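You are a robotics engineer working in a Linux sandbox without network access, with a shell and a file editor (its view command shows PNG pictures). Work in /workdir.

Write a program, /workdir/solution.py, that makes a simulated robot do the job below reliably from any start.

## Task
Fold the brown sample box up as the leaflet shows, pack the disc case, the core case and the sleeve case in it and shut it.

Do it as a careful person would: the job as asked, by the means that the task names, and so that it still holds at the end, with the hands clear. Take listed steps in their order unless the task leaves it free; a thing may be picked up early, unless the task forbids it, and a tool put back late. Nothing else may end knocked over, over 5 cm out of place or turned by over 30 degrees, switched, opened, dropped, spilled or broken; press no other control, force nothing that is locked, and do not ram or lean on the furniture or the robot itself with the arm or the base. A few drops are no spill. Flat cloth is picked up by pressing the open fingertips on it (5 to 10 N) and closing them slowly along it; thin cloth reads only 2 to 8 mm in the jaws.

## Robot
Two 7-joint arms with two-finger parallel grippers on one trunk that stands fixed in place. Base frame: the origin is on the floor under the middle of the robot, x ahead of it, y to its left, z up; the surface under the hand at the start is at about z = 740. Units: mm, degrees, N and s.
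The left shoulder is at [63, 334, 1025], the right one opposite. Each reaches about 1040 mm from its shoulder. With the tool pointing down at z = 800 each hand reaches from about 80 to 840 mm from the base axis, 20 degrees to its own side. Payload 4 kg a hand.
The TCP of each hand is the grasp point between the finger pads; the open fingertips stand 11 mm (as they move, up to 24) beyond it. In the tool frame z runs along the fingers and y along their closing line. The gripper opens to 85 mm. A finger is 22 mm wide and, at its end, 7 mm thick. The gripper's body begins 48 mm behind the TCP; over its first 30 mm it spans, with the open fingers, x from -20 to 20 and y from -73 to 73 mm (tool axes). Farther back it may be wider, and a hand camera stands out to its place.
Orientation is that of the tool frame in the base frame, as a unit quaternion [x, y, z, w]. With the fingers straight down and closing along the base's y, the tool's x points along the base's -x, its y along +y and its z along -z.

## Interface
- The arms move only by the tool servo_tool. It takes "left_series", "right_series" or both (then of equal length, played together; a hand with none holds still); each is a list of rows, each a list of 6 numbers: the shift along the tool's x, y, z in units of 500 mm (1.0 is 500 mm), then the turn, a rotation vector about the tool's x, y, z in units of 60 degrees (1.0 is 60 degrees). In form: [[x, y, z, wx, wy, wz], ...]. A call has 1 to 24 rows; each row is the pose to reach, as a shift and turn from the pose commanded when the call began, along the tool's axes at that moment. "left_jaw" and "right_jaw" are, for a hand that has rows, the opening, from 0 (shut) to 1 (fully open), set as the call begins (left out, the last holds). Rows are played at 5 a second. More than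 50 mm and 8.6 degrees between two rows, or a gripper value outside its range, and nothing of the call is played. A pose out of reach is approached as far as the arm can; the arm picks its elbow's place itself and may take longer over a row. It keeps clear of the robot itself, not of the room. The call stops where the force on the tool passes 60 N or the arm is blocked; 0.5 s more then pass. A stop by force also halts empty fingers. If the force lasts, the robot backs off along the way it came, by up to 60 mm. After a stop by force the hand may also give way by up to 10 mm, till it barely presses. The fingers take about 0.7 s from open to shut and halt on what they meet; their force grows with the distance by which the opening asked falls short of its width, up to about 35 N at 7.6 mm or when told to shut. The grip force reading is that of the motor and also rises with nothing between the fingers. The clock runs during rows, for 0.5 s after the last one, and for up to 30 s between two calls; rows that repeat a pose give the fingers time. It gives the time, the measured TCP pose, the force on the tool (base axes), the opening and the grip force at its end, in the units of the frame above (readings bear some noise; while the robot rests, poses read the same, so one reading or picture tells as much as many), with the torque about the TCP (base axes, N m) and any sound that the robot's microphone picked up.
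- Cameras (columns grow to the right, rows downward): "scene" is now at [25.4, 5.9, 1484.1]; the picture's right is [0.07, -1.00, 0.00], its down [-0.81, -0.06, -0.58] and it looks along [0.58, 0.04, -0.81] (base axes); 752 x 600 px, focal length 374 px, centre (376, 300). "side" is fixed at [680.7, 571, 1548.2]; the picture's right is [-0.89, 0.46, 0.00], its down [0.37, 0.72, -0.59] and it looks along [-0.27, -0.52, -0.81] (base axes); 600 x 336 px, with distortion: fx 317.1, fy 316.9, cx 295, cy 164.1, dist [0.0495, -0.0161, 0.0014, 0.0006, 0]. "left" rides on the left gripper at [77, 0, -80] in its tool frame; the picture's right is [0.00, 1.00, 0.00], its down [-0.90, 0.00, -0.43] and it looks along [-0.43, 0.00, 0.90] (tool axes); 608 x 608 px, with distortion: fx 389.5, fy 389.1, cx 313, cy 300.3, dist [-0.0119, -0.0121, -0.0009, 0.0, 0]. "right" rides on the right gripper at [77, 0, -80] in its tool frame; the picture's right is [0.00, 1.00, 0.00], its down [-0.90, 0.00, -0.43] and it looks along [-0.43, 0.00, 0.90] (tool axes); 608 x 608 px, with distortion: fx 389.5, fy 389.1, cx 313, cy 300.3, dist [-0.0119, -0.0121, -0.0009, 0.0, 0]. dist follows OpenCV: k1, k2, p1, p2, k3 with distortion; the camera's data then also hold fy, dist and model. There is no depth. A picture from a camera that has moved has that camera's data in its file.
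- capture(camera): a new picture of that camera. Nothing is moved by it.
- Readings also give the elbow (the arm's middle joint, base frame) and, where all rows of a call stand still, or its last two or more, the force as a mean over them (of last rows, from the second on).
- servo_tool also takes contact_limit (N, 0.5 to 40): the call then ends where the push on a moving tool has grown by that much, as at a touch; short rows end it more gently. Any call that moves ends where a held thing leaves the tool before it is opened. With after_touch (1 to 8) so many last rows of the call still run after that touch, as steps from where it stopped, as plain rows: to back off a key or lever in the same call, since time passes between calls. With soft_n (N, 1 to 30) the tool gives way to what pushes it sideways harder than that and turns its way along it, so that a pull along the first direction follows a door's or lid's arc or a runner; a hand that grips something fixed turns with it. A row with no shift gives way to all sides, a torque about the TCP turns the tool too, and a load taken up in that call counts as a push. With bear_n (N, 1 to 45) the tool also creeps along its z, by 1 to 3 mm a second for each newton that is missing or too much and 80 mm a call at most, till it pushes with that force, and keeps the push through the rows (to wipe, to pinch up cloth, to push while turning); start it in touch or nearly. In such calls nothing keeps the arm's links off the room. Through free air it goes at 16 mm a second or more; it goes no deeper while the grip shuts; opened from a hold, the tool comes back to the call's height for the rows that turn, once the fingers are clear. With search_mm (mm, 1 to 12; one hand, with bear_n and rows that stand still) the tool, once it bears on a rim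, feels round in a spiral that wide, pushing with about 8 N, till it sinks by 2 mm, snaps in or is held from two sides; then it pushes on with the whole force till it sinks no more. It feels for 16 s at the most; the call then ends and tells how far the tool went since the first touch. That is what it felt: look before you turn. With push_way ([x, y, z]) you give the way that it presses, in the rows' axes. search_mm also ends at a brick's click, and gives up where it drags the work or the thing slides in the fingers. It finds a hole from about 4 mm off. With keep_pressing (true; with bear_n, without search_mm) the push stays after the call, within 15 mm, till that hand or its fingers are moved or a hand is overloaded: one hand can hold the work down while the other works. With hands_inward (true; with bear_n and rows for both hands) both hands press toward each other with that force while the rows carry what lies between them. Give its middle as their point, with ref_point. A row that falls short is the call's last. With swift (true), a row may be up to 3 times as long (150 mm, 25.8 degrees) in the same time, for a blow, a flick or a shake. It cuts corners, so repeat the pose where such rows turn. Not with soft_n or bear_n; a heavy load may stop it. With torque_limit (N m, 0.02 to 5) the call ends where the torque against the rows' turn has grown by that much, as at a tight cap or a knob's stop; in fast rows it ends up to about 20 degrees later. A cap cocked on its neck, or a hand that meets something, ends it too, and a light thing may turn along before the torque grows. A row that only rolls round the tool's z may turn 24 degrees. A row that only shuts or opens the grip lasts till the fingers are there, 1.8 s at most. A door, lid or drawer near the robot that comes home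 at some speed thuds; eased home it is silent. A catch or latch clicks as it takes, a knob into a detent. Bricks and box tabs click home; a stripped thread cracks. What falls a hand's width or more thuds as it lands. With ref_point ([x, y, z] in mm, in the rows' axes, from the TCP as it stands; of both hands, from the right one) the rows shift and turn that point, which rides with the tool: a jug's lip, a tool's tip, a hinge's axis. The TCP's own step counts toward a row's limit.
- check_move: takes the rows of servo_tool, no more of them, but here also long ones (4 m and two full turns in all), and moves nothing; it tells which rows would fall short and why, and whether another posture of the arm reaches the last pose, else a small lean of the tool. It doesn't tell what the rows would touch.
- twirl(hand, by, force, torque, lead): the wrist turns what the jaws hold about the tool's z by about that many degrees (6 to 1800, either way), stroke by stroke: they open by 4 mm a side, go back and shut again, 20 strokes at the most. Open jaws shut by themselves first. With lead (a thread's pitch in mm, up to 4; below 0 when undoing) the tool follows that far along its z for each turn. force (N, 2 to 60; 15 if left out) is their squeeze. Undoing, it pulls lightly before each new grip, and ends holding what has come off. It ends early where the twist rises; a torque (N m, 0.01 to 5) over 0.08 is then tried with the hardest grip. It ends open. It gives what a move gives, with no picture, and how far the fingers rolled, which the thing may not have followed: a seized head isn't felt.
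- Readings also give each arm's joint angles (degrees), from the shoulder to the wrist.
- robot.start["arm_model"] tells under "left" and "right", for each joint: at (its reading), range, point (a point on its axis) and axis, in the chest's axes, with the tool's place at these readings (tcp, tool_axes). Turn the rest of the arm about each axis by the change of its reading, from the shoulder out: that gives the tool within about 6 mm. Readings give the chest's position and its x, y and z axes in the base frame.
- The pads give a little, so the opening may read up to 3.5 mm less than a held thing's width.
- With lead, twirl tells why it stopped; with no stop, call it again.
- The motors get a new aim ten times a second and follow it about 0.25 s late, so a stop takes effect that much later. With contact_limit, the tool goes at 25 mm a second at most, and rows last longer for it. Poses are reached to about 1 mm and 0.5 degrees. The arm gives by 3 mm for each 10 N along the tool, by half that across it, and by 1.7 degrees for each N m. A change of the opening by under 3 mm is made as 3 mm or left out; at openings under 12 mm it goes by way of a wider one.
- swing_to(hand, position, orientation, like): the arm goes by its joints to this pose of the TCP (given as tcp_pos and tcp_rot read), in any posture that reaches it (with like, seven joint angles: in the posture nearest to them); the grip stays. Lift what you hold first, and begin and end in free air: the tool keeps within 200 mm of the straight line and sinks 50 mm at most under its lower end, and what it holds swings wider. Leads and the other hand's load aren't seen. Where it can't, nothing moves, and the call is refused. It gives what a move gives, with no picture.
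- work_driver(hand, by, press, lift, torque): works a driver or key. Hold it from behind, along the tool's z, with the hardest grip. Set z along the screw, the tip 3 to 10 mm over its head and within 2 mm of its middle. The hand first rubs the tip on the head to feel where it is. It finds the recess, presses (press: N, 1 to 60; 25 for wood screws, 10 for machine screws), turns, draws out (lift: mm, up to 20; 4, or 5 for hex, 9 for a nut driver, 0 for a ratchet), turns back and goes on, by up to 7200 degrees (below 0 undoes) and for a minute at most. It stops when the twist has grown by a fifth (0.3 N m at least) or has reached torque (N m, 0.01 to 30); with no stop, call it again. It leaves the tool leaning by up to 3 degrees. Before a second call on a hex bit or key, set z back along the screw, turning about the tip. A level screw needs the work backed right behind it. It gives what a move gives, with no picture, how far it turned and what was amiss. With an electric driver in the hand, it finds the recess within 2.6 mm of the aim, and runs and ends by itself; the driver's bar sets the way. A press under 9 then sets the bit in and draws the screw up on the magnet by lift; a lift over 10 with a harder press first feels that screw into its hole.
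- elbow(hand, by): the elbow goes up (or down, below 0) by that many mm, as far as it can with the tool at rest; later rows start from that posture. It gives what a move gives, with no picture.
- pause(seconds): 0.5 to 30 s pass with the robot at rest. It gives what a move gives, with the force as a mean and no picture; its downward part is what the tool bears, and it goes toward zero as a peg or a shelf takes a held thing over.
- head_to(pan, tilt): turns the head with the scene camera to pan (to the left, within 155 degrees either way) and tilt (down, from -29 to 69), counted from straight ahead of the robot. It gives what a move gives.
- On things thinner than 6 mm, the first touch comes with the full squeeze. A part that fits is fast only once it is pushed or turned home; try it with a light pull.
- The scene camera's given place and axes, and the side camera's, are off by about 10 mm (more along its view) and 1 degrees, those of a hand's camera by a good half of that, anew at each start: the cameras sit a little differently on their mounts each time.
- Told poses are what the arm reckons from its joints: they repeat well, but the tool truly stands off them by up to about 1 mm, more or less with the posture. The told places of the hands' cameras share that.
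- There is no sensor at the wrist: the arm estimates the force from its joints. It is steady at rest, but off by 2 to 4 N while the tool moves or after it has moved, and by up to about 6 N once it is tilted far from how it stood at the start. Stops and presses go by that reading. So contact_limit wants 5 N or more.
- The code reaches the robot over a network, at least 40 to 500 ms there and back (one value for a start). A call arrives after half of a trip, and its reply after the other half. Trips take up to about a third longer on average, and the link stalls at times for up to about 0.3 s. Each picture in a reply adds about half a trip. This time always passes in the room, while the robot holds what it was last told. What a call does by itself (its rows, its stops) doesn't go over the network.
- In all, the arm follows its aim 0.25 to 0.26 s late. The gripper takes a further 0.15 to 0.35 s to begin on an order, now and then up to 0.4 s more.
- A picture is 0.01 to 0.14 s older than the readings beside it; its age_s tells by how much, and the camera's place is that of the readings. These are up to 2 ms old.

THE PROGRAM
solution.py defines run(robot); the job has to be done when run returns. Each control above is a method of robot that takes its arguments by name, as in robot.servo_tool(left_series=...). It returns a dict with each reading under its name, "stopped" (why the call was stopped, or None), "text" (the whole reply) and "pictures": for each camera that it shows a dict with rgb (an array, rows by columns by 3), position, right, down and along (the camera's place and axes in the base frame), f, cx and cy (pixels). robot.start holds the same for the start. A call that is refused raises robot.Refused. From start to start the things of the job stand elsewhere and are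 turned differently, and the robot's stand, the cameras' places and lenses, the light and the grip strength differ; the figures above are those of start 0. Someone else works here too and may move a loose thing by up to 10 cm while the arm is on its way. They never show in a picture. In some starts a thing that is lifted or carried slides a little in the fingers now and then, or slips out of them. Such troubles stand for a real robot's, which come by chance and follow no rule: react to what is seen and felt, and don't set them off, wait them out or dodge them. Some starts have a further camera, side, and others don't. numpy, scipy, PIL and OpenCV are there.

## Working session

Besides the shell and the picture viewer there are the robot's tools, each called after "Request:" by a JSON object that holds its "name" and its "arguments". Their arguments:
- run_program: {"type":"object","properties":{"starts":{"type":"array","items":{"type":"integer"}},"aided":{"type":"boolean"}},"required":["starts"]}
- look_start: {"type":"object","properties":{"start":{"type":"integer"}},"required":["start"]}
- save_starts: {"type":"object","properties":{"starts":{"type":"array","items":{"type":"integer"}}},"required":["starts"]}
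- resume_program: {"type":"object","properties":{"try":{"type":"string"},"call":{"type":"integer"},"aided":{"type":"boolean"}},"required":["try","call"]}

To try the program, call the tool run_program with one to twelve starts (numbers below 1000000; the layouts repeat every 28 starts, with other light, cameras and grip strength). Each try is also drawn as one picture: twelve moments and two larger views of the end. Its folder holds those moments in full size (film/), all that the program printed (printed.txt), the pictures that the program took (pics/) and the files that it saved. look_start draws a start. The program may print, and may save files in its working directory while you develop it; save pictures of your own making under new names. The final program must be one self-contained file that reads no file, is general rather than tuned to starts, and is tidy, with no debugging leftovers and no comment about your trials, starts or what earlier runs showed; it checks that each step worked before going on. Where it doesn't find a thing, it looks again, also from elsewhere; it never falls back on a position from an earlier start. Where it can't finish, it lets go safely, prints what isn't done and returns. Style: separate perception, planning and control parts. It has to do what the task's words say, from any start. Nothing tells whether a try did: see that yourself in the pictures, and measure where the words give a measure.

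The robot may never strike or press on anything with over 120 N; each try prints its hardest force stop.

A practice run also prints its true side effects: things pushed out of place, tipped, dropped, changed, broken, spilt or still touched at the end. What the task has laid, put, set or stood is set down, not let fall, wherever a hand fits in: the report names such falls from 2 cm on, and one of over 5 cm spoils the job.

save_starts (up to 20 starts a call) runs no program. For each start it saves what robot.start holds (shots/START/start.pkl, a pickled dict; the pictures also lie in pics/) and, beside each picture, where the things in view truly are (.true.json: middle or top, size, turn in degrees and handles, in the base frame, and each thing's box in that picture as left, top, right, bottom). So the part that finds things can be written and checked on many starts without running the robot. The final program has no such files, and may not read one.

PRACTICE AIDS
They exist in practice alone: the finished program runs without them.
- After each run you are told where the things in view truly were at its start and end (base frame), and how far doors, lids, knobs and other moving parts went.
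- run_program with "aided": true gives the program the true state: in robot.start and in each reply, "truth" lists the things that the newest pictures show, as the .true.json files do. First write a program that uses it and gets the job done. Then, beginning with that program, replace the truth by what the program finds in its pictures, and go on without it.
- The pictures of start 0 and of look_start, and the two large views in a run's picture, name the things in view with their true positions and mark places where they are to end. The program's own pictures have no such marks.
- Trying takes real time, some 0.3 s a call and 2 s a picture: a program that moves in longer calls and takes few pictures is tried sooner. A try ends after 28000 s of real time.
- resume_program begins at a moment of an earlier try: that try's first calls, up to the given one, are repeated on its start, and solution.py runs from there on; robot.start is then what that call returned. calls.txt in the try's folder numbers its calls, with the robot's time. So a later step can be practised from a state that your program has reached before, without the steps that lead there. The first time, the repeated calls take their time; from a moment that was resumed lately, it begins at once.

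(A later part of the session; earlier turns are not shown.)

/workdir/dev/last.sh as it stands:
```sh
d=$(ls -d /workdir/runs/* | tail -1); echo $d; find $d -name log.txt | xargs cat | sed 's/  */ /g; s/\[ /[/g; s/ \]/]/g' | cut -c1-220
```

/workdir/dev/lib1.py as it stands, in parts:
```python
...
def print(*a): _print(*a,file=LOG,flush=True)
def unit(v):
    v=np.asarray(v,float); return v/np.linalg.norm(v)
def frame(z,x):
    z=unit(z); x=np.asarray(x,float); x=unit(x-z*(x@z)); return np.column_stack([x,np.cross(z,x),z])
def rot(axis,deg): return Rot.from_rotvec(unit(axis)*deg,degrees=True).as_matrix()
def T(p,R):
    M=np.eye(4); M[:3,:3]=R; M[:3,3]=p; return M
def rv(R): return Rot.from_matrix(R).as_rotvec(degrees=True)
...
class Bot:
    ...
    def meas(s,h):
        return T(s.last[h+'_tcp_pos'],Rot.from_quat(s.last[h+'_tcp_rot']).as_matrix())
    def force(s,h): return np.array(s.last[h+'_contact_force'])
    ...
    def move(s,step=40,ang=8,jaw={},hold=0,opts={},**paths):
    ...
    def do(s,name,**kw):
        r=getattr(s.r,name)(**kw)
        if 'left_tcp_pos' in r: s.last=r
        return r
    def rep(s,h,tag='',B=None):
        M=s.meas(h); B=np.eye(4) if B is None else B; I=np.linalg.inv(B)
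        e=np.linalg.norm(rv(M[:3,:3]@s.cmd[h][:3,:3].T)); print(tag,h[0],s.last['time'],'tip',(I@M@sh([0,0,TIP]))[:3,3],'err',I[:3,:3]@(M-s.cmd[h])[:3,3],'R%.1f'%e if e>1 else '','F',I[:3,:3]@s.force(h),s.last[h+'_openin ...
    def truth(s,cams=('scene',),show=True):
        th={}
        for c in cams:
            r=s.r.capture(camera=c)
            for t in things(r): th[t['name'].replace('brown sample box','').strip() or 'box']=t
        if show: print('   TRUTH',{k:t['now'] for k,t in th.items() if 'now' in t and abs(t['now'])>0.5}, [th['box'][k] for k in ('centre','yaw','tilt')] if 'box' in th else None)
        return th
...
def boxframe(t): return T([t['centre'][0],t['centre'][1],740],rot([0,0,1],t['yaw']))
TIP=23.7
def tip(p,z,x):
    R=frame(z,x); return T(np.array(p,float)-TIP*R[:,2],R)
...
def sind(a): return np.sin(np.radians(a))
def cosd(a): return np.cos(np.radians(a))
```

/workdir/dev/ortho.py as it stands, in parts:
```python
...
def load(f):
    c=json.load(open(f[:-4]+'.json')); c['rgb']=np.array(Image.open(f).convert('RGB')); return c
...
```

```bash
cd /workdir; cat > dev/e3.py <<'E'
def run(robot):
    b=Bot(robot)
    th=b.truth(); B=boxframe(th['box'])
    zl=[sind(10),0,-cosd(10)]
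    L=lambda z: B@tip([-50,0,z],zl,[0,-1,0])
    Rr=lambda x,z,t=0: B@tip([x,0,z],[-sind(t),0,-cosd(t)],[0,-1,0])
    b.move(left=L(20),right=Rr(154,20),jaw={'left':0,'right':0},hold=3)
    b.move(right=Rr(154,-5),step=3,opts=dict(contact_limit=6)); b.rep('right','touch',B)
    z0=b.meas('right')[2,3]-740-TIP-0.3
    b.move(left=L(3.9),step=5,hold=1)
    b.move(left=L(-12),step=3,hold=2); b.rep('left','press',B)
    b.move(right=Rr(140,z0),step=2,hold=2); b.rep('right','in',B)
    r0=140-101.5-6.3
    for a in (5,10,15,20,25,30,35,40,45):
        b.move(right=Rr(101.5+6.3+r0*cosd(a)+2.5*sind(a),z0+(r0)*sind(a)+a/45*2.5),step=2,hold=2); b.rep('right','a%d'%a,B); th=b.truth()
    b.move(right=Rr(160,25),step=8,hold=2); th=b.truth()
    if th['right side']['now']<3: return
    b.do('pause',seconds=10); b.truth(); b.rep('left','',B)
    def arc(a,r=30,t=0):
        return Rr(101.5+r*cosd(a)+1.5*sind(a)+6.3*cosd(t),1.5+r*sind(a)-1.5*cosd(a)+6.3*sind(t),t)
    b.move(right=[Rr(160,5,30),Rr(150,5,30),arc(20,33,30),arc(40,33,30)],step=4,hold=2); b.truth()
    for a in (60,75,90):
        b.move(right=arc(a,33,30),step=4,hold=2); b.rep('right','a%d'%a,B); b.truth()
        b.move(right=arc(a-45,33,30),step=4,hold=2); b.rep('right','a%d'%a,B); b.truth()
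    for a in (105,120,135):
        b.move(right=[arc(75,33,30),arc(90,33,20),arc(a,33,10)],step=4,hold=2); b.rep('right','a%d'%a,B); b.truth()
        b.move(right=[arc(90,33,20),arc(45,33,30)],step=4,hold=2); b.rep('right','a%d'%a,B); b.truth()
    b.do('pause',seconds=10); b.truth()
    b.do('pause',seconds=30); b.truth()
E
cat dev/lib1.py dev/e3.py > solution.py
```

```text
(no output)
```

Request:
{"name": "run_program", "arguments": {"starts": [26], "aided": true}}

```text
start 26: the program ran to its end; ended at 134 s after 58 calls; force stops 0; side effects: sam box is still touched; picture: runs/011_start26/film.png
truly, at the start (base frame, mm): brown sample box middle [442.0, -42.0, 741.0], turned -84.0 degrees; disc case middle [516.0, 255.0, 750.0], turned -74.0 degrees; brown sample box inside top [444.0, -42.0, 743.0], turned -84.0 degrees; core case middle [458.0, 419.0, 750.0], turned 169.0 degrees; sleeve case middle [307.0, -285.0, 750.0], turned -147.0 degrees; brown sample box right back ear middle [536.0, -155.0, 741.0], turned to 0.0 degrees (shut 90.0, open 0.0); brown sample box right side middle [455.0, -164.0, 741.0], turned to 0.0 degrees (shut 90.0, open 0.0); brown sample box right lid wing middle [615.0, -137.0, 741.0], turned to 0.0 degrees (shut 90.0, open 0.0); brown sample box back wall middle [524.0, -34.0, 741.0], turned to -0.0 degrees (shut 90.0, open 0.0); brown sample box lid middle [601.0, -25.0, 741.0], turned to -0.0 degrees (shut 90.0, open 0.0); brown sample box right front ear middle [372.0, -172.0, 741.0], turned to -0.0 degrees (shut 90.0, open 0.0); brown sample box left back ear middle [511.0, 88.0, 741.0], turned to 0.0 degrees (shut 90.0, open 0.0); brown sample box left side middle [429.0, 79.0, 741.0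], turned to 0.0 degrees (shut 90.0, open 0.0); brown sample box front wall middle [360.0, -51.0, 741.0], turned to -0.0 degrees (shut 90.0, open 0.0); brown sample box left lid wing middle [591.0, 86.0, 741.0], turned to 0.0 degrees (shut 90.0, open 0.0); brown sample box lid flap middle [673.0, -18.0, 741.0], turned to 0.0 degrees (shut 90.0, open 0.0)
truly, at the end (base frame, mm): brown sample box middle [444.0, -44.0, 741.0], turned -84.0 degrees; disc case middle [516.0, 255.0, 750.0], turned -74.0 degrees; brown sample box inside top [446.0, -43.0, 743.0], turned -84.0 degrees; core case middle [458.0, 419.0, 750.0], turned 169.0 degrees; sleeve case middle [307.0, -285.0, 750.0], turned -147.0 degrees; brown sample box right side middle [457.0, -165.0, 746.0], turned to 12.1 degrees (shut 90.0, open 0.0); brown sample box left side middle [431.0, 78.0, 742.0], turned to 0.2 degrees (shut 90.0, open 0.0); brown sample box right front ear middle [373.0, -173.0, 746.0], turned to -0.0 degrees (shut 90.0, open 0.0); brown sample box right back ear middle [538.0, -156.0, 746.0], turned to 0.0 degrees (shut 90.0, open 0.0); brown sample box front wall middle [362.0, -52.0, 742.0], turned to 0.0 degrees (shut 90.0, open 0.0); brown sample box back wall middle [526.0, -35.0, 741.0], turned to 0.1 degrees (shut 90.0, open 0.0); brown sample box left back ear middle [512.0, 86.0, 742.0], turned to 0.1 degrees (shut 90.0, open 0.0); brown sample box left front ear middle [348.0, 69.0, 742.0], turned to 0.0 degrees (shut 90.0, open 0.0); brown sample box wall top middle [338.0, -55.0, 742.0], turned to -0.0 degrees (shut 90.0, open 0.0); brown sample box inner wall middle [315.0, -57.0, 742.0], turned to -0.0 degrees (shut 90.0, open 0.0); brown sample box lid middle [602.0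, -27.0, 742.0], turned to -0.1 degrees (shut 90.0, open 0.0)
truly, parts that move: brown sample box right back ear turns from 90 (shut) to 0 (open) degrees: 0 at the start, 0 to 0.1 on the way, 0 at the end; brown sample box right side turns from 90 (shut) to 0 (open) degrees: 0 at the start, 0 to 38.1 on the way, 12.1 at the end; brown sample box right lid wing turns from 90 (shut) to 0 (open) degrees: 0 at the start, 0 to 0 on the way, -0 at the end; brown sample box back wall turns from 90 (shut) to 0 (open) degrees: -0 at the start, -0 to 0.1 on the way, 0.1 at the end; brown sample box lid turns from 90 (shut) to 0 (open) degrees: -0 at the start, -0.1 to -0 on the way, -0.1 at the end; brown sample box right front ear turns from 90 (shut) to 0 (open) degrees: -0 at the start, -0 to -0 on the way, -0 at the end; brown sample box left back ear turns from 90 (shut) to 0 (open) degrees: 0 at the start, 0 to 0.1 on the way, 0.1 at the end; brown sample box left side turns from 90 (shut) to 0 (open) degrees: 0 at the start, 0 to 0.2 on the way, 0.2 at the end
```

```bash
/workdir/dev/last.sh
```

```text
/workdir/runs/011_start26
 TRUTH {} [[442.0, -42.0, 741.0], -84.0, 0]
touch r 6.1 tip [153.4 -0.4 0.1] err [0. 0. 0.] F [-0.5 -0.5 1.9] 0.0 stopped in row 9 (right hand): the force on the tool changed
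press l 10.2 tip [-49. -0.3 3.1] err [0.9 -0.3 15.1] F [-8.7 -5.6 29.2] 0.0 
in r 12.8 tip [147.3 -0.1 0.5] err [7. -0.2 0.7] F [11. -1.1 2.2] 0.0 
a5 r 14.3 tip [147.4 0.1 2.2] err [7. 0. -0.7] F [10.4 0.2 -0.1] 0.0 
 TRUTH {'right side': 2.7} [[442.0, -42.0, 741.0], -84.0, 0]
a10 r 16.2 tip [147.2 0.2 5.] err [6.9 0.2 -0.9] F [10.5 0.4 -1.2] 0.0 
 TRUTH {'right side': 6.7} [[442.0, -42.0, 741.0], -84.0, 0]
a15 r 18.1 tip [146.5 -0. 7.7] err [6.7 0. -1.3] F [10. -0.1 -1.1] 0.0 
 TRUTH {'right side': 10.7} [[442.0, -42.0, 741.0], -84.0, 0]
a20 r 20.0 tip [145.8 0. 11.1] err [6.6 -0. -0.8] F [7.9 1. -2.2] 0.0 
 TRUTH {'right side': 15.6} [[442.0, -42.0, 741.0], -84.0, 0]
a25 r 21.9 tip [144.8 0.2 14.2] err [6.5 0.2 -0.6] F [8.7 0.4 -1.9] 0.0 
 TRUTH {'right side': 20.1} [[442.0, -42.0, 741.0], -84.0, 0]
a30 r 23.7 tip [143.4 0.1 17.2] err [6.2 0. -0.4] F [8.7 -0.5 -1.2] 0.0 
 TRUTH {'right side': 24.5} [[442.0, -42.0, 741.0], -84.0, 0]
a35 r 25.6 tip [142. 0.1 20.2] err [6.1 0.1 -0.] F [8.2 -1.1 -0.8] 0.0 
 TRUTH {'right side': 29.2} [[442.0, -42.0, 741.0], -84.0, 0]
a40 r 27.5 tip [140.6 0.1 22.6] err [6.2 0. -0.1] F [7.8 -0.9 0.5] 0.0 
 TRUTH {'right side': 33.3} [[442.0, -42.0, 741.0], -84.0, 0]
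a45 r 29.4 tip [138.5 0.1 25.4] err [5.9 0. 0.3] F [7.6 -0.8 0.8] 0.0 
 TRUTH {'right side': 38.1} [[443.0, -42.0, 741.0], -84.0, 0]
 TRUTH {'right side': 15.1} [[443.0, -42.0, 741.0], -84.0, 0]
 TRUTH {'right side': 15.1} [[443.0, -42.0, 741.0], -84.0, 0]
 l 42.7 tip [-48.7 0.1 3.1] err [1.2 0.1 15.1] F [-8.2 -4.8 28.7] 0.0 
 TRUTH {'right side': 15.2} [[443.0, -42.0, 741.0], -84.0, 0]
a60 r 49.8 tip [125.5 0.1 33.2] err [0.8 0.1 0.7] F [0.9 -0.5 0.6] 0.0 
 TRUTH {'right side': 15.2} [[443.0, -42.0, 741.0], -84.0, 0]
a60 r 52.7 tip [139.4 -0.1 11.9] err [0.1 -0.1 0.2] F [0.4 -0.2 0.8] 0.0 
 TRUTH {'right side': 11.1} [[443.0, -43.0, 741.0], -84.0, 0]
a75 r 56.0 tip [117.6 -0.1 36.1] err [0.6 -0.1 -0.1] F [0.5 0.6 0.9] 0.0 
 TRUTH {'right side': 12.0} [[443.0, -43.0, 741.0], -84.0, 0]
a75 r 58.9 tip [136.4 0.2 20.5] err [0.1 0.2 0.7] F [-0.9 -1.2 -0.7] 0.0 
 TRUTH {'right side': 12.0} [[443.0, -43.0, 741.0], -84.0, 0]
a90 r 62.2 tip [109.4 0.5 38.] err [0.9 0.5 0.3] F [0.5 -1. 0.2] 0.0 
 TRUTH {'right side': 12.0} [[443.0, -43.0, 741.0], -84.0, 0]
a90 r 65.1 tip [132. 0.1 26.8] err [0.6 0.2 -0.] F [0.3 -0.9 -0.4] 0.0 
 TRUTH {'right side': 12.0} [[443.0, -43.0, 741.0], -84.0, 0]
a105 r 68.9 tip [100.9 0.2 35.7] err [0.4 0.3 0.8] F [-0.1 0.6 1.6] 0.0 
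 TRUTH {'right side': 12.0} [[443.0, -43.0, 741.0], -84.0, 0]
a105 r 72.8 tip [131.6 -0. 26.8] err [0.2 -0.1 -0.] F [0.3 -0.1 0.5] 0.0 
 TRUTH {'right side': 12.0} [[443.0, -43.0, 741.0], -84.0, 0]
a120 r 77.1 tip [93.5 0.4 32.6] err [1. 0.4 0.6] F [-0.8 -0.6 1.3] 0.0 
 TRUTH {'right side': 12.0} [[443.0, -43.0, 741.0], -84.0, 0]
a120 r 81.5 tip [132.2 -0.1 27.5] err [0.8 -0.1 0.7] F [1.2 -1.2 0.8] 0.0 
 TRUTH {'right side': 12.1} [[443.0, -43.0, 741.0], -84.0, 0]
a135 r 86.2 tip [85.7 -0.2 27.8] err [0.2 -0.2 0.8] F [0.7 -0.1 0.9] 0.0 
 TRUTH {'right side': 12.1} [[443.0, -43.0, 741.0], -84.0, 0]
a135 r 91.0 tip [131.8 -0.2 27.3] err [0.5 -0.2 0.4] F [-0.7 -1.8 0.3] 0.0 
 TRUTH {'right side': 12.1} [[443.0, -43.0, 741.0], -84.0, 0]
 TRUTH {'right side': 12.1} [[444.0, -43.0, 741.0], -84.0, 0]
 TRUTH {'right side': 12.1} [[444.0, -44.0, 741.0], -84.0, 0]
```

```bash
cd /workdir
cat > dev/e3.py <<'E'
def run(robot):
    b=Bot(robot)
    th=b.truth(); B=boxframe(th['box'])
    zl=[sind(10),0,-cosd(10)]
    L=lambda z: B@tip([-50,0,z],zl,[0,-1,0])
    Rr=lambda x,z,t=0: B@tip([x,0,z],[-sind(t),0,-cosd(t)],[0,-1,0])
    b.move(left=L(20),right=Rr(154,20),jaw={'left':0,'right':0},hold=3)
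    z0=-0.2
    b.move(left=L(3.9),right=Rr(154,z0),step=5,hold=1)
    b.move(left=L(-12),step=3,hold=2); b.rep('left','press',B)
    b.move(right=Rr(140,z0),step=2,hold=2); b.rep('right','in',B)
    r0=140-101.5-6.3
    b.move(right=[Rr(101.5+6.3+r0*cosd(a)+2.5*sind(a),z0+(r0)*sind(a)+a/45*2.5) for a in range(5,60,5)],step=2,hold=2); b.truth()
    b.move(right=Rr(160,25),step=8,hold=2); th=b.truth()
    def arc(a,r=30,t=0):
        return Rr(101.5+r*cosd(a)+1.5*sind(a)+6.3*cosd(t),1.5+r*sind(a)-1.5*cosd(a)+6.3*sind(t),t)
    b.move(right=[Rr(160,4.5,30),Rr(140,4.5,30),arc(20,30,30),arc(40,30,30)],step=4,hold=2); b.truth()
    for a in (60,75,90,105,120,135,150):
        t=30 if a<80 else 0
        b.move(right=[arc(k,28,30 if k<80 else 0) for k in range(30,a+1,15)],step=6,hold=2); b.rep('right','a%d'%a,B); b.truth()
        b.move(right=[arc(k,28,30 if k<80 else 0) for k in range(a,29,-15)],step=6,hold=2); b.truth()
    b.do('pause',seconds=30); b.truth()
E
cat dev/lib1.py dev/e3.py > solution.py
```

```text
(no output)
```

Request:
{"name": "run_program", "arguments": {"starts": [26], "aided": true}}

```text
start 26: the program ran to its end; ended at 111 s after 41 calls; force stops 0; side effects: sam box is still touched; picture: runs/012_start26/film.png
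truly, at the start (base frame, mm): brown sample box middle [442.0, -42.0, 741.0], turned -84.0 degrees; disc case middle [516.0, 255.0, 750.0], turned -74.0 degrees; brown sample box inside top [444.0, -42.0, 743.0], turned -84.0 degrees; core case middle [458.0, 419.0, 750.0], turned 169.0 degrees; sleeve case middle [307.0, -285.0, 750.0], turned -147.0 degrees; brown sample box right back ear middle [536.0, -155.0, 741.0], turned to 0.0 degrees (shut 90.0, open 0.0); brown sample box right side middle [455.0, -164.0, 741.0], turned to 0.0 degrees (shut 90.0, open 0.0); brown sample box right lid wing middle [615.0, -137.0, 741.0], turned to 0.0 degrees (shut 90.0, open 0.0); brown sample box back wall middle [524.0, -34.0, 741.0], turned to -0.0 degrees (shut 90.0, open 0.0); brown sample box lid middle [601.0, -25.0, 741.0], turned to -0.0 degrees (shut 90.0, open 0.0); brown sample box right front ear middle [372.0, -172.0, 741.0], turned to -0.0 degrees (shut 90.0, open 0.0); brown sample box left back ear middle [511.0, 88.0, 741.0], turned to 0.0 degrees (shut 90.0, open 0.0); brown sample box left side middle [429.0, 79.0, 741.0], turned to 0.0 degrees (shut 90.0, open 0.0); brown sample box front wall middle [360.0, -51.0, 741.0], turned to -0.0 degrees (shut 90.0, open 0.0); brown sample box left lid wing middle [591.0, 86.0, 741.0], turned to 0.0 degrees (shut 90.0, open 0.0); brown sample box lid flap middle [673.0, -18.0, 741.0], turned to 0.0 degrees (shut 90.0, open 0.0)
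truly, at the end (base frame, mm): brown sample box middle [444.0, -43.0, 741.0], turned -84.0 degrees; disc case middle [516.0, 255.0, 750.0], turned -74.0 degrees; brown sample box inside top [446.0, -43.0, 743.0], turned -84.0 degrees; core case middle [458.0, 419.0, 750.0], turned 169.0 degrees; sleeve case middle [307.0, -285.0, 750.0], turned -147.0 degrees; brown sample box right side middle [455.0, -149.0, 762.0], turned to 77.7 degrees (shut 90.0, open 0.0); brown sample box left side middle [431.0, 78.0, 742.0], turned to 0.2 degrees (shut 90.0, open 0.0); brown sample box right front ear middle [372.0, -158.0, 761.0], turned to -1.0 degrees (shut 90.0, open 0.0); brown sample box right back ear middle [536.0, -140.0, 761.0], turned to -1.1 degrees (shut 90.0, open 0.0); brown sample box front wall middle [362.0, -52.0, 742.0], turned to 0.0 degrees (shut 90.0, open 0.0); brown sample box back wall middle [526.0, -35.0, 741.0], turned to 0.1 degrees (shut 90.0, open 0.0); brown sample box left back ear middle [512.0, 87.0, 742.0], turned to 0.2 degrees (shut 90.0, open 0.0); brown sample box left front ear middle [348.0, 69.0, 742.0], turned to 0.0 degrees (shut 90.0, open 0.0); brown sample box wall top middle [338.0, -54.0, 742.0], turned to -0.0 degrees (shut 90.0, open 0.0); brown sample box inner wall middle [315.0, -57.0, 742.0], turned to -0.0 degrees (shut 90.0, open 0.0); brown sample box lid middle [602.0, -26.0, 742.0], turned to -0.1 degrees (shut 90.0, open 0.0)
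truly, parts that move: brown sample box right back ear turns from 90 (shut) to 0 (open) degrees: 0 at the start, -9.7 to 0.1 on the way, -1.1 at the end; brown sample box right side turns from 90 (shut) to 0 (open) degrees: 0 at the start, 0 to 139.2 on the way, 77.7 at the end; brown sample box right lid wing turns from 90 (shut) to 0 (open) degrees: 0 at the start, 0 to 0 on the way, -0 at the end; brown sample box back wall turns from 90 (shut) to 0 (open) degrees: -0 at the start, -0 to 0.2 on the way, 0.1 at the end; brown sample box lid turns from 90 (shut) to 0 (open) degrees: -0 at the start, -0.1 to -0 on the way, -0.1 at the end; brown sample box right front ear turns from 90 (shut) to 0 (open) degrees: -0 at the start, -9.7 to -0 on the way, -1 at the end; brown sample box left back ear turns from 90 (shut) to 0 (open) degrees: 0 at the start, 0 to 0.2 on the way, 0.2 at the end; brown sample box left side turns from 90 (shut) to 0 (open) degrees: 0 at the start, 0 to 0.2 on the way, 0.2 at the end
```

```bash
/workdir/dev/last.sh
```

```text
/workdir/runs/012_start26
 TRUTH {} [[442.0, -42.0, 741.0], -84.0, 0]
press l 7.7 tip [-49.6 0.2 3.] err [0.4 0.2 15.] F [-8.4 -6.9 30.6] 0.0 
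in r 10.5 tip [147.3 -0.4 0.] err [7. -0.5 0.2] F [11.1 -0.9 -0.6] 0.0 
 TRUTH {'right side': 49.0} [[442.0, -42.0, 741.0], -84.0, 0]
 TRUTH {'right side': 21.8} [[442.0, -42.0, 741.0], -84.0, 0]
 TRUTH {'right side': 54.3} [[443.0, -42.0, 741.0], -84.0, 0]
a60 r 25.9 tip [123.7 -0. 27.7] err [1.4 -0.1 -0.5] F [3.2 -1.4 -2.1] 0.0 
 TRUTH {'right side': 69.3} [[443.0, -42.0, 741.0], -84.0, 0]
 TRUTH {'right side': 52.8} [[443.0, -42.0, 741.0], -84.0, 0]
a75 r 31.3 tip [115.5 -0.1 32.7] err [-0.1 -0.1 1.4] F [2.4 -1.2 0.3] 0.0 
 TRUTH {'right side': 77.1} [[443.0, -42.0, 741.0], -84.0, 0]
 TRUTH {'right side': 45.4} [[443.0, -42.0, 741.0], -84.0, 0]
a90 r 37.9 tip [108.2 -0.1 36.6] err [-1. -0.2 7.1] F [2.9 -1.7 16.] 0.0 
 TRUTH {'right side': 92.8} [[443.0, -42.0, 741.0], -84.0, 0]
 TRUTH {'right side': 46.2} [[443.0, -42.0, 741.0], -84.0, 0]
a105 r 45.7 tip [99.8 0.3 35.6] err [-2. 0.3 6.7] F [1.4 -3.2 12.8] 0.0 
 TRUTH {'right side': 104.7} [[443.0, -42.0, 741.0], -84.0, 0]
 TRUTH {'right side': 44.4} [[443.0, -42.0, 741.0], -84.0, 0]
a120 r 54.4 tip [91.8 0.6 32.2] err [-3.1 0.6 5.7] F [-2.8 0.3 11.8] 0.0 
 TRUTH {'right side': 118.8} [[443.0, -43.0, 741.0], -84.0, 0]
 TRUTH {'right side': 46.6} [[443.0, -43.0, 741.0], -84.0, 0]
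a135 r 63.8 tip [86.1 0.3 26.7] err [-2.8 0.2 4.3] F [-3. 0.3 9.1] 0.0 
 TRUTH {'right side': 132.2} [[443.0, -43.0, 741.0], -84.0, 0]
 TRUTH {'right side': 48.1} [[443.0, -43.0, 741.0], -84.0, 0]
a150 r 74.1 tip [86.8 0.5 20.3] err [2.4 0.4 3.5] F [3.5 -1.4 6.8] 0.0 
 TRUTH {'right side': 139.2, 'right back ear': -9.7, 'right front ear': -9.7} [[443.0, -43.0, 741.0], -84.0, 0]
 TRUTH {'right side': 77.7, 'right front ear': -1.1, 'right back ear': -1.1} [[443.0, -43.0, 741.0], -84.0, 0]
 TRUTH {'right side': 77.7, 'right front ear': -1.0, 'right back ear': -1.1} [[444.0, -43.0, 741.0], -84.0, 0]
```

```bash
cd /workdir
cat >> dev/lib1.py <<'E'
UP=np.array([0,0,1.])
def finger(B,o,out,u,w,lean=0,face='x-'):
    out=unit(out); z=-(sind(lean)*out+cosd(lean)*UP); n=-cosd(lean)*out+sind(lean)*UP
    x={'x-':-n,'x+':n,'y+':np.cross(n,z),'y-':np.cross(z,n)}[face]
    half=11 if face[0]=='x' else 6.3
    return B@tip(np.array([o[0],o[1],0])+u*out+w*UP-half*n,z,x)
def arcpt(a,r): return r*cosd(a)+1.5*sind(a), 1.5+r*sind(a)-1.5*cosd(a)
E
cat > dev/e5.py <<'E'
def flip(b,h,B,o,out,L,name,tops,face='x-',lean=0):
    F=lambda u,w,t=0: finger(B,o,out,u,w,t,face)
    mv=lambda P,**k: b.move(**{h:P},**k)
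    mv([F(L+5,30),F(L+5,6)]); mv(F(L+5,-.2),step=3)
    r0=L-8.5
    mv(F(r0,-.2),step=3,hold=1); b.rep(h,'in',B)
    mv([F(r0*cosd(a)+2.5*sind(a),-.2+r0*sind(a)+a/18) for a in range(5,60,5)],step=3,hold=1); b.rep(h,'up',B); th=b.truth()
    mv([F(L+6,r0*sind(55)+6)],step=6); th=b.truth()
    if th[name]['now']<8: return
    mv([F(L+6,2)],step=8)
    def P(a):
        u,w=arcpt(a,L)
        if a<90: return F(u,max(w-11,1.5))
        u,w=arcpt(a,L-11)
        return F(u,w)
    lo=20
    for top,dwell in tops:
        mv([P(a) for a in list(range(lo,top,10))+[top]],step=5,hold=2)
        if dwell: b.do('pause',seconds=dwell)
        b.rep(h,'top %d'%top,B); b.truth()
        mv([P(a) for a in range(top,39,-10)],step=6,hold=1); b.truth(); lo=40
    mv(F(L+6,70))
def run(robot):
    b=Bot(robot)
    th=b.truth(); B=boxframe(th['box'])
    zl=[sind(15),0,-cosd(15)]
    L=lambda x,y,z: B@tip([x,y,z],zl,[-1,0,0])
    b.move(left=L(-50,0,20),right=finger(B,[101.5,0],[1,0,0],50,50),jaw={'left':0,'right':0},hold=3)
    b.move(left=L(-50,0,-10),step=4,hold=2); b.rep('left','press',B)
    flip(b,'right',B,[101.5,0],[1,0,0],41.5,'right side',[(90,0),(90,10),(120,0),(120,0),(120,10),(140,0),(152,0)])
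    b.move(left=[L(-50,0,20),L(-30,160,20)]); b.move(left=L(-30,160,-10),step=4,hold=2)
    flip(b,'right',B,[97,175],[1,0,0],32,'right lid wing',[(90,0),(140,0),(160,0),(175,0)],face='y+')
    b.move(left=L(-30,160,30))
    # drag test
    D=lambda x,y,z,a=0: B@T([x,y,z+11],rot(UP,a)@frame([0,0,-1],[-1,0,0]))
    b.move(left=[D(-30,160,60),D(-30,50,30)],jaw={'left':85},hold=2)
    b.move(left=D(-30,50,-1),step=4,hold=2); b.rep('left','press',B)
    b.move(left=D(-30,10,-1),step=4,hold=2); b.rep('left','drag',B); b.truth()
    b.move(left=D(-30,10,-1,30),ang=3,hold=2); b.rep('left','turn',B); b.truth()
    b.move(left=D(-30,10,40,30))
E
cat dev/lib1.py dev/e5.py > solution.py
```

```text
(no output)
```

Request:
{"name": "run_program", "arguments": {"starts": [26], "aided": true}}

```text
start 26: the program ran to its end; ended at 49 s after 27 calls; force stops 0; side effects: none; picture: runs/013_start26/film.png
truly, at the start (base frame, mm): brown sample box middle [442.0, -42.0, 741.0], turned -84.0 degrees; disc case middle [516.0, 255.0, 750.0], turned -74.0 degrees; brown sample box inside top [444.0, -42.0, 743.0], turned -84.0 degrees; core case middle [458.0, 419.0, 750.0], turned 169.0 degrees; sleeve case middle [307.0, -285.0, 750.0], turned -147.0 degrees; brown sample box right back ear middle [536.0, -155.0, 741.0], turned to 0.0 degrees (shut 90.0, open 0.0); brown sample box right side middle [455.0, -164.0, 741.0], turned to 0.0 degrees (shut 90.0, open 0.0); brown sample box right lid wing middle [615.0, -137.0, 741.0], turned to 0.0 degrees (shut 90.0, open 0.0); brown sample box back wall middle [524.0, -34.0, 741.0], turned to -0.0 degrees (shut 90.0, open 0.0); brown sample box lid middle [601.0, -25.0, 741.0], turned to -0.0 degrees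 (shut 90.0, open 0.0); brown sample box right front ear middle [372.0, -172.0, 741.0], turned to -0.0 degrees (shut 90.0, open 0.0); brown sample box left back ear middle [511.0, 88.0, 741.0], turned to 0.0 degrees (shut 90.0, open 0.0); brown sample box left side middle [429.0, 79.0, 741.0], turned to 0.0 degrees (shut 90.0, open 0.0); brown sample box front wall middle [360.0, -51.0, 741.0], turned to -0.0 degrees (shut 90.0, open 0.0); brown sample box left lid wing middle [591.0, 86.0, 741.0], turned to 0.0 degrees (shut 90.0, open 0.0); brown sample box lid flap middle [673.0, -18.0, 741.0], turned to 0.0 degrees (shut 90.0, open 0.0)
truly, at the end (base frame, mm): brown sample box middle [442.0, -42.0, 741.0], turned -84.0 degrees; disc case middle [516.0, 255.0, 750.0], turned -74.0 degrees; brown sample box inside top [444.0, -42.0, 743.0], turned -84.0 degrees; core case middle [458.0, 419.0, 750.0], turned 169.0 degrees; sleeve case middle [307.0, -285.0, 750.0], turned -147.0 degrees; brown sample box right lid wing middle [615.0, -137.0, 741.0], turned to 0.0 degrees (shut 90.0, open 0.0); brown sample box left back ear middle [511.0, 88.0, 741.0], turned to 0.0 degrees (shut 90.0, open 0.0); brown sample box back wall middle [524.0, -34.0, 741.0], turned to -0.0 degrees (shut 90.0, open 0.0); brown sample box left side middle [429.0, 79.0, 741.0], turned to 0.0 degrees (shut 90.0, open 0.0); brown sample box right back ear middle [536.0, -155.0, 741.0], turned to 0.0 degrees (shut 90.0, open 0.0); brown sample box left lid wing middle [591.0, 86.0, 741.0], turned to 0.0 degrees (shut 90.0, open 0.0); brown sample box lid middle [601.0, -25.0, 741.0], turned to -0.0 degrees (shut 90.0, open 0.0); brown sample box left front ear middle [346.0, 70.0, 741.0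], turned to -0.0 degrees (shut 90.0, open 0.0); brown sample box front wall middle [360.0, -51.0, 741.0], turned to -0.0 degrees (shut 90.0, open 0.0); brown sample box wall top middle [337.0, -53.0, 741.0], turned to -0.0 degrees (shut 90.0, open 0.0); brown sample box lid flap middle [673.0, -18.0, 741.0], turned to 0.0 degrees (shut 90.0, open 0.0)
truly, parts that move: brown sample box right back ear turns from 90 (shut) to 0 (open) degrees: 0 at the start, 0 to 0 on the way, 0 at the end; brown sample box right side turns from 90 (shut) to 0 (open) degrees: 0 at the start, 0 to 0 on the way, 0 at the end; brown sample box right lid wing turns from 90 (shut) to 0 (open) degrees: 0 at the start, 0 to 0 on the way, 0 at the end; brown sample box back wall turns from 90 (shut) to 0 (open) degrees: -0 at the start, -0 to -0 on the way, -0 at the end; brown sample box lid turns from 90 (shut) to 0 (open) degrees: -0 at the start, -0 to -0 on the way, -0 at the end; brown sample box right front ear turns from 90 (shut) to 0 (open) degrees: -0 at the start, -0 to -0 on the way, -0 at the end; brown sample box left back ear turns from 90 (shut) to 0 (open) degrees: 0 at the start, 0 to 0 on the way, 0 at the end; brown sample box left side turns from 90 (shut) to 0 (open) degrees: 0 at the start, 0 to 0 on the way, 0 at the end
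```

```bash
/workdir/dev/last.sh
```

```text
/workdir/runs/013_start26
 TRUTH {} [[442.0, -42.0, 741.0], -84.0, 0]
press l 6.5 tip [-67.4 6.7 10.3] err [-16.9 6.4 20.4] R7.0 F [-0. -1.2 0.7] 0.0 
in r 11.2 tip [138.8 13.6 27.7] err [-6.7 13.5 27.9] R13.5 F [-1.1 0.3 -0.8] 0.0 
up r 15.9 tip [127.1 17.2 57.6] err [-6.5 17.1 27.7] R13.5 F [-0.1 0. 0.2] 0.0 
 TRUTH {} [[442.0, -42.0, 741.0], -84.0, 0]
 TRUTH {} [[442.0, -42.0, 741.0], -84.0, 0]
in r 29.7 tip [162. 188.3 27.5] err [35.1 13.2 27.7] R13.5 F [-0.1 -0.7 1.5] 0.0 
up r 32.9 tip [154.4 190.5 49.7] err [35.4 15.5 27.6] R13.5 F [-1.4 0.4 1.2] 0.0 
 TRUTH {} [[442.0, -42.0, 741.0], -84.0, 0]
 TRUTH {} [[442.0, -42.0, 741.0], -84.0, 0]
press l 40.5 tip [-62.6 96.4 21.7] err [-36.8 46.3 35.] R12.6 F [-1.1 -0.9 1.4] 84.8 
drag l 43.7 tip [-57.2 56.5 22.9] err [-31.4 46.4 36.2] R12.7 F [-0.9 0.4 -1.1] 84.8 
 TRUTH {} [[442.0, -42.0, 741.0], -84.0, 0]
turn l 47.2 tip [-56.8 56.9 22.5] err [-30.9 46.7 35.8] R12.4 F [0.1 0.5 -0.5] 84.8 
 TRUTH {} [[442.0, -42.0, 741.0], -84.0, 0]
```

```bash
cd /workdir; cat > dev/e6.py <<'E'
def short(t): return '\n'.join(l for l in t.split('\n') if not any(k in l for k in ('tcp_','torque','opening','gripper_f','chest','head pan','contact_f','_elbow','time:')))
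def run(robot):
    b=Bot(robot)
    th=b.truth(); B=boxframe(th['box'])
    zl=[sind(15),0,-cosd(15)]
    L=lambda x,y,z: B@tip([x,y,z],zl,[-1,0,0])
    def chk(**P):
        a={}
        for h,M in P.items():
            D=np.linalg.inv(b.cmd[h])@M; a[h+'_series']=[list(D[:3,3]/500*k/4)+list(rv(D[:3,:3])/60*k/4) for k in (1,2,3,4)]
        r=robot.check_move(**a); print('CHECK',list(P),{k:v for k,v in r.items() if k not in('truth','pictures')})
    chk(left=L(-50,0,20)); chk(right=finger(B,[101.5,0],[1,0,0],50,50))
    r=b.move(left=L(-50,0,20),right=finger(B,[101.5,0],[1,0,0],50,50),jaw={'left':0,'right':0},hold=3); print(short(r['text'])); b.rep('left'); b.rep('right')
    for h in H: b.cmd[h]=b.meas(h)
    for xl,xr in (([-1,0,0],[-1,0,0]),):
        V=lambda y,z,t,x: tip([450,y,z],[0,-sind(t),-cosd(t)],x)
        b.move(left=V(120,850,0,xl),right=V(-120,850,0,xr))
        for t in (0,15,30):
            b.move(left=V(120,850,t,xl),right=V(-120,850,-t,xr))
            for y in (90,70,55,45,35,25,15):
                r=b.move(left=V(y,850,t,xl),right=V(-y,850,-t,xr)); e=np.linalg.norm((b.meas('left')-b.cmd['left'])[:3,3])
                print(t,y,e,b.force('left'))
                if e>3:
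                    print(short(r['text']))
                    for h in H: b.cmd[h]=b.meas(h)
                    break
E
cat dev/lib1.py dev/e6.py > solution.py
```

```text
(no output)
```

Request:
{"name": "run_program", "arguments": {"starts": [26], "aided": true}}

```text
start 26: the program ran to its end; ended at 21 s after 19 calls; force stops 0; side effects: none; picture: runs/014_start26/film.png
truly, at the start (base frame, mm): brown sample box middle [442.0, -42.0, 741.0], turned -84.0 degrees; disc case middle [516.0, 255.0, 750.0], turned -74.0 degrees; brown sample box inside top [444.0, -42.0, 743.0], turned -84.0 degrees; core case middle [458.0, 419.0, 750.0], turned 169.0 degrees; sleeve case middle [307.0, -285.0, 750.0], turned -147.0 degrees; brown sample box right back ear middle [536.0, -155.0, 741.0], turned to 0.0 degrees (shut 90.0, open 0.0); brown sample box right side middle [455.0, -164.0, 741.0], turned to 0.0 degrees (shut 90.0, open 0.0); brown sample box right lid wing middle [615.0, -137.0, 741.0], turned to 0.0 degrees (shut 90.0, open 0.0); brown sample box back wall middle [524.0, -34.0, 741.0], turned to -0.0 degrees (shut 90.0, open 0.0); brown sample box lid middle [601.0, -25.0, 741.0], turned to -0.0 degrees (shut 90.0, open 0.0); brown sample box right front ear middle [372.0, -172.0, 741.0], turned to -0.0 degrees (shut 90.0, open 0.0); brown sample box left back ear middle [511.0, 88.0, 741.0], turned to 0.0 degrees (shut 90.0, open 0.0); brown sample box left side middle [429.0, 79.0, 741.0], turned to 0.0 degrees (shut 90.0, open 0.0); brown sample box front wall middle [360.0, -51.0, 741.0], turned to -0.0 degrees (shut 90.0, open 0.0); brown sample box left lid wing middle [591.0, 86.0, 741.0], turned to 0.0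 degrees (shut 90.0, open 0.0); brown sample box lid flap middle [673.0, -18.0, 741.0], turned to 0.0 degrees (shut 90.0, open 0.0)
truly, at the end (base frame, mm): brown sample box middle [442.0, -42.0, 741.0], turned -84.0 degrees; disc case middle [516.0, 255.0, 750.0], turned -74.0 degrees; brown sample box inside top [444.0, -42.0, 743.0], turned -84.0 degrees; core case middle [458.0, 419.0, 750.0], turned 169.0 degrees; sleeve case middle [307.0, -285.0, 750.0], turned -147.0 degrees; brown sample box left side middle [429.0, 79.0, 741.0], turned to 0.0 degrees (shut 90.0, open 0.0); brown sample box back wall middle [524.0, -34.0, 741.0], turned to -0.0 degrees (shut 90.0, open 0.0); brown sample box left back ear middle [511.0, 88.0, 741.0], turned to 0.0 degrees (shut 90.0, open 0.0); brown sample box front wall middle [360.0, -51.0, 741.0], turned to -0.0 degrees (shut 90.0, open 0.0); brown sample box left front ear middle [346.0, 70.0, 741.0], turned to -0.0 degrees (shut 90.0, open 0.0); brown sample box wall top middle [337.0, -53.0, 741.0], turned to -0.0 degrees (shut 90.0, open 0.0); brown sample box right side middle [455.0, -164.0, 741.0], turned to 0.0 degrees (shut 90.0, open 0.0); brown sample box inner wall middle [313.0, -56.0, 741.0], turned to 0.0 degrees (shut 90.0, open 0.0); brown sample box lid middle [601.0, -25.0, 741.0], turned to -0.0 degrees (shut 90.0, open 0.0); brown sample box right back ear middle [536.0, -155.0, 741.0], turned to 0.0 degrees (shut 90.0, open 0.0); brown sample box left lid wing middle [591.0, 86.0, 741.0], turned to 0.0 degrees (shut 90.0, open 0.0)
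truly, parts that move: brown sample box right back ear turns from 90 (shut) to 0 (open) degrees: 0 at the start, 0 to 0 on the way, 0 at the end; brown sample box right side turns from 90 (shut) to 0 (open) degrees: 0 at the start, 0 to 0 on the way, 0 at the end; brown sample box right lid wing turns from 90 (shut) to 0 (open) degrees: 0 at the start, 0 to 0 on the way, 0 at the end; brown sample box back wall turns from 90 (shut) to 0 (open) degrees: -0 at the start, -0 to -0 on the way, -0 at the end; brown sample box lid turns from 90 (shut) to 0 (open) degrees: -0 at the start, -0 to -0 on the way, -0 at the end; brown sample box right front ear turns from 90 (shut) to 0 (open) degrees: -0 at the start, -0 to -0 on the way, -0 at the end; brown sample box left back ear turns from 90 (shut) to 0 (open) degrees: 0 at the start, 0 to 0 on the way, 0 at the end; brown sample box left side turns from 90 (shut) to 0 (open) degrees: 0 at the start, 0 to 0 on the way, 0 at the end
```

```bash
cat $(ls -d /workdir/runs/* | tail -1)/log.txt
```

```text
   TRUTH {} [[442.0, -42.0, 741.0], -84.0, 0]
CHECK ['left'] {'stopped': None, 'text': 'every row is in reach', 'every row is in reach': ''}
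CHECK ['right'] {'stopped': None, 'text': 'right hand would fall short: row 4 (row 4: joint 6, 7 at its end (1 is at the shoulder); short by 30.0 mm and 14.0 degrees; another posture of the arm reaches the last pose)', 'right hand would fall short': 'row 4 (row 4: joint 6, 7 at its end (1 is at the shoulder); short by 30.0 mm and 14.0 degrees; another posture of the arm reaches the last pose)'}
left_joint angles: [-6.1, 56.7, -63.6, 106.6, 61.7, 45.3, 172.0]
right_joint angles: [-18.3, 93.1, -116.0, 105.3, 86.1, 115.6, 175.1]
right hand out of reach, approached as far as the arm can: row 11 (row 11: joint 6, 7 at its end (1 is at the shoulder); short by 12.0 mm and 6.0 degrees)
left joints allow a turn about the tool's z of: [10.0, -360.0]
right joints allow a turn about the tool's z of: [360.0, 0.0]
 l 4.1 tip [442.1  25.1 780.9] err [ 5.1 16.9 21. ] R7.2 F [1.4 0.8 0.5] 0.0 
 r 4.1 tip [ 468.4 -195.1  817.6] err [ 9.3  8.4 27.6] R13.8 F [0.3 1.7 0.5] 0.0 
0 90 0.8306623862918356 [-1.6  0.5 -0.7]
0 70 1.0344080432789415 [-1.2  1.  -1.5]
0 55 6.352164985262912 [-2.3 11.6  2. ]
left_joint angles: [4.0, 43.0, -49.9, 95.0, 36.6, 59.1, 114.4]
right_joint angles: [-4.7, 72.3, -94.3, 93.7, 71.6, 92.8, 89.8]
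left joints allow a turn about the tool's z of: [80.0, -360.0]
right joints allow a turn about the tool's z of: [360.0, -90.0]
15 90 5.681589107586935 [ 0.   1.  -0.7]
left_joint angles: [-13.7, 42.1, -57.6, 105.2, 33.2, 45.1, 123.8]
right_joint angles: [-19.5, 76.9, -101.8, 105.3, 73.7, 83.2, 91.9]
left joints allow a turn about the tool's z of: [80.0, -360.0]
right joints allow a turn about the tool's z of: [360.0, -80.0]
30 90 0.2797032371035922 [ 2.2 -0.8  1.5]
30 70 0.3212387193109057 [-1.6 -1.9  1.4]
30 55 0.798994521316223 [-0.3  0.4 -0.3]
30 45 0.49322762180152574 [ 0.   0.2 -0.2]
30 35 0.7370171740091964 [-0.5  0.5 -0.3]
30 25 1.1951867708508188 [-0.1 -0.1  0.6]
30 15 0.9866264901952458 [ 0.8 -1.   0.2]
```

```bash
cd /workdir; python3 - <<'E'
import pickle,numpy as np
np.set_printoptions(precision=0,suppress=True,linewidth=200)
for s in range(28):
    d=pickle.load(open(f'shots/{s}/start.pkl','rb'))
    print(s,np.array(d['left_joint angles']),np.array(d['right_joint angles']),d['head pan, tilt'],round(d['pictures']['scene']['f']),d['pictures']['scene']['rgb'].shape[:2],d['pictures']['left']['rgb'].shape[:2],round(d['pictures']['left']['f']), np.array(d['pictures']['side']['position']))
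E
```

```text
0 [  36.   29.   67.   87.  -27.   81. -148.] [ 11.  37. -32.  69.  19.  79. 139.] [4.2, 54.3] 374 (600, 752) (608, 608) 390 [ 681.  571. 1548.]
1 [ -3.  12. -30.  89.   6.  80. 152.] [ -8.  33. -46.  80.  24.  77. 141.] [-5.7, 66.0] 344 (600, 752) (608, 608) 390 [ 190.  844. 1761.]
2 [-27.  29. -59.  88.  25.  78. 145.] [ -6.  19. -43.  86.  13.  80. 142.] [2.7, 61.2] 315 (600, 752) (608, 608) 390 [ 225. -650. 1409.]
3 [-42.  28. -72.  90.  26.  81. 148.] [  0.  35. -40.  76.  22.  76. 140.] [4.5, 64.4] 384 (600, 752) (608, 608) 390 [ 267.  821. 1343.]
4 [ -9.  24. -33.  86.  14.  74. 154.] [-24.  33. -60.  89.  29.  75. 141.] [1.7, 59.7] 365 (600, 752) (608, 608) 390 [ -90. -485. 1540.]
5 [-12.  26. -36.  91.  16.  69. 153.] [-14.  32. -50.  84.  25.  75. 142.] [4.9, 67.1] 294 (600, 752) (608, 608) 390 [ 200. -667. 1394.]
6 [  -0.   28.   42.   74.  -19.   84. -139.] [ 52.  23.   5.  72.  -2.  85. 133.] [18.8, 64.4] 289 (600, 752) (608, 608) 390 [-172. -274. 1413.]
7 [-24.  23. -51.  83.  18.  82. 153.] [  6.  34. -34.  69.  18.  82. 142.] [5.0, 63.9] 374 (600, 752) (608, 608) 390 [ 335. -530. 1493.]
8 [-30.  25. -58.  84.  21.  82. 151.] [-14.  33. -50.  87.  26.  72. 141.] [7.4, 57.3] 343 (600, 752) (608, 608) 390 [ 318.  919. 1670.]
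9 [  20.   16.   48.   92.  -12.   78. -151.] [ 13.  25. -29.  82.  12.  76. 137.] [22.5, 55.7] 303 (600, 752) (608, 608) 390 [ 221. -589. 1414.]
10 [-17.  20. -36.  89.  12.  75. 159.] [  1.  32. -36.  76.  19.  77. 143.] [-5.0, 59.9] 281 (600, 752) (608, 608) 390 [ 100. -734. 1371.]
11 [-14.  32. -52.  82.  26.  78. 141.] [-26.  32. -68.  79.  30.  88. 141.] [0.4, 53.3] 390 (600, 752) (608, 608) 390 [   64. -1036.  1560.]
12 [-14.  30. -46.  87.  22.  72. 145.] [  6.  22. -34.  81.  13.  80. 139.] [11.7, 59.3] 376 (600, 752) (608, 608) 390 [ 247. -596. 1413.]
13 [-11.  25. -38.  84.  16.  76. 151.] [-36.  31. -75.  82.  30.  90. 143.] [6.0, 55.5] 382 (600, 752) (608, 608) 390 [ 340. -754. 1343.]
14 [  38.   33.   71.   96.  -32.   75. -142.] [ -2.  34. -39.  80.  22.  73. 141.] [11.5, 61.0] 309 (600, 752) (608, 608) 390 [-186. 1001. 1563.]
15 [-11.  26. -37.  89.  16.  70. 152.] [-25.  32. -59.  89.  28.  75. 142.] [2.4, 51.6] 291 (600, 752) (608, 608) 390 [ 767. -578. 1545.]
16 [  29.   31.   46.   87.  -23.   72. -161.] [-11.  33. -48.  84.  25.  74. 141.] [-0.6, 60.4] 377 (600, 752) (608, 608) 390 [ 403.  969. 1613.]
17 [  36.   29.   66.   77.  -26.   90. -153.] [  2.  21. -38.  84.  13.  80. 140.] [-7.8, 66.3] 321 (600, 752) (608, 608) 390 [-454. 1393. 2333.]
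18 [   9.   29.   33.   76.  -16.   79. -156.] [ 24.  24. -14.  78.   6.  80. 142.] [2.2, 60.3] 286 (600, 752) (608, 608) 390 [-146.  824. 1648.]
19 [  7.  20. -31.  80.  10.  83. 142.] [-22.  28. -51.  91.  23.  71. 147.] [-18.7, 62.3] 301 (600, 752) (608, 608) 390 [ 275. -748. 1376.]
20 [  40.   10.   60.   93.   -9.   82. -159.] [ 42.  19.  -2.  84.   1.  78. 135.] [12.0, 59.4] 295 (600, 752) (608, 608) 390 [ -68. -251. 1460.]
21 [  26.   28.   42.   88.  -19.   72. -161.] [  2.  34. -39.  73.  21.  80. 140.] [2.3, 60.6] 281 (600, 752) (608, 608) 390 [ -31. -347. 1645.]
22 [ -3.  33. -39.  81.  21.  74. 142.] [-21.  19. -58.  89.  16.  82. 142.] [-16.1, 68.8] 290 (600, 752) (608, 608) 390 [ 154. -647. 1464.]
23 [-10.  27. -37.  87.  16.  72. 150.] [-12.  17. -46.  88.  12.  80. 145.] [8.7, 56.9] 372 (600, 752) (608, 608) 390 [  85. -878. 1704.]
24 [ -8.  19. -26.  84.   8.  79. 162.] [  6.  23. -35.  83.  13.  79. 139.] [-0.1, 57.9] 342 (600, 752) (608, 608) 390 [ 288. -563. 1532.]
25 [ -7.  26. -36.  81.  15.  78. 151.] [-25.  31. -58.  90.  27.  74. 143.] [-6.1, 61.8] 364 (600, 752) (608, 608) 390 [  -0. 1615. 2138.]
26 [-13.  25. -40.  84.  16.  76. 152.] [  1.  32. -36.  76.  18.  78. 144.] [0.2, 61.2] 321 (600, 752) (608, 608) 390 [  13. -346. 1673.]
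27 [  5.  33. -30.  80.  17.  72. 144.] [-34.  40. -63.  83.  35.  79. 150.] [-0.4, 68.0] 391 (600, 752) (608, 608) 390 [ 362. -710. 1500.]
```

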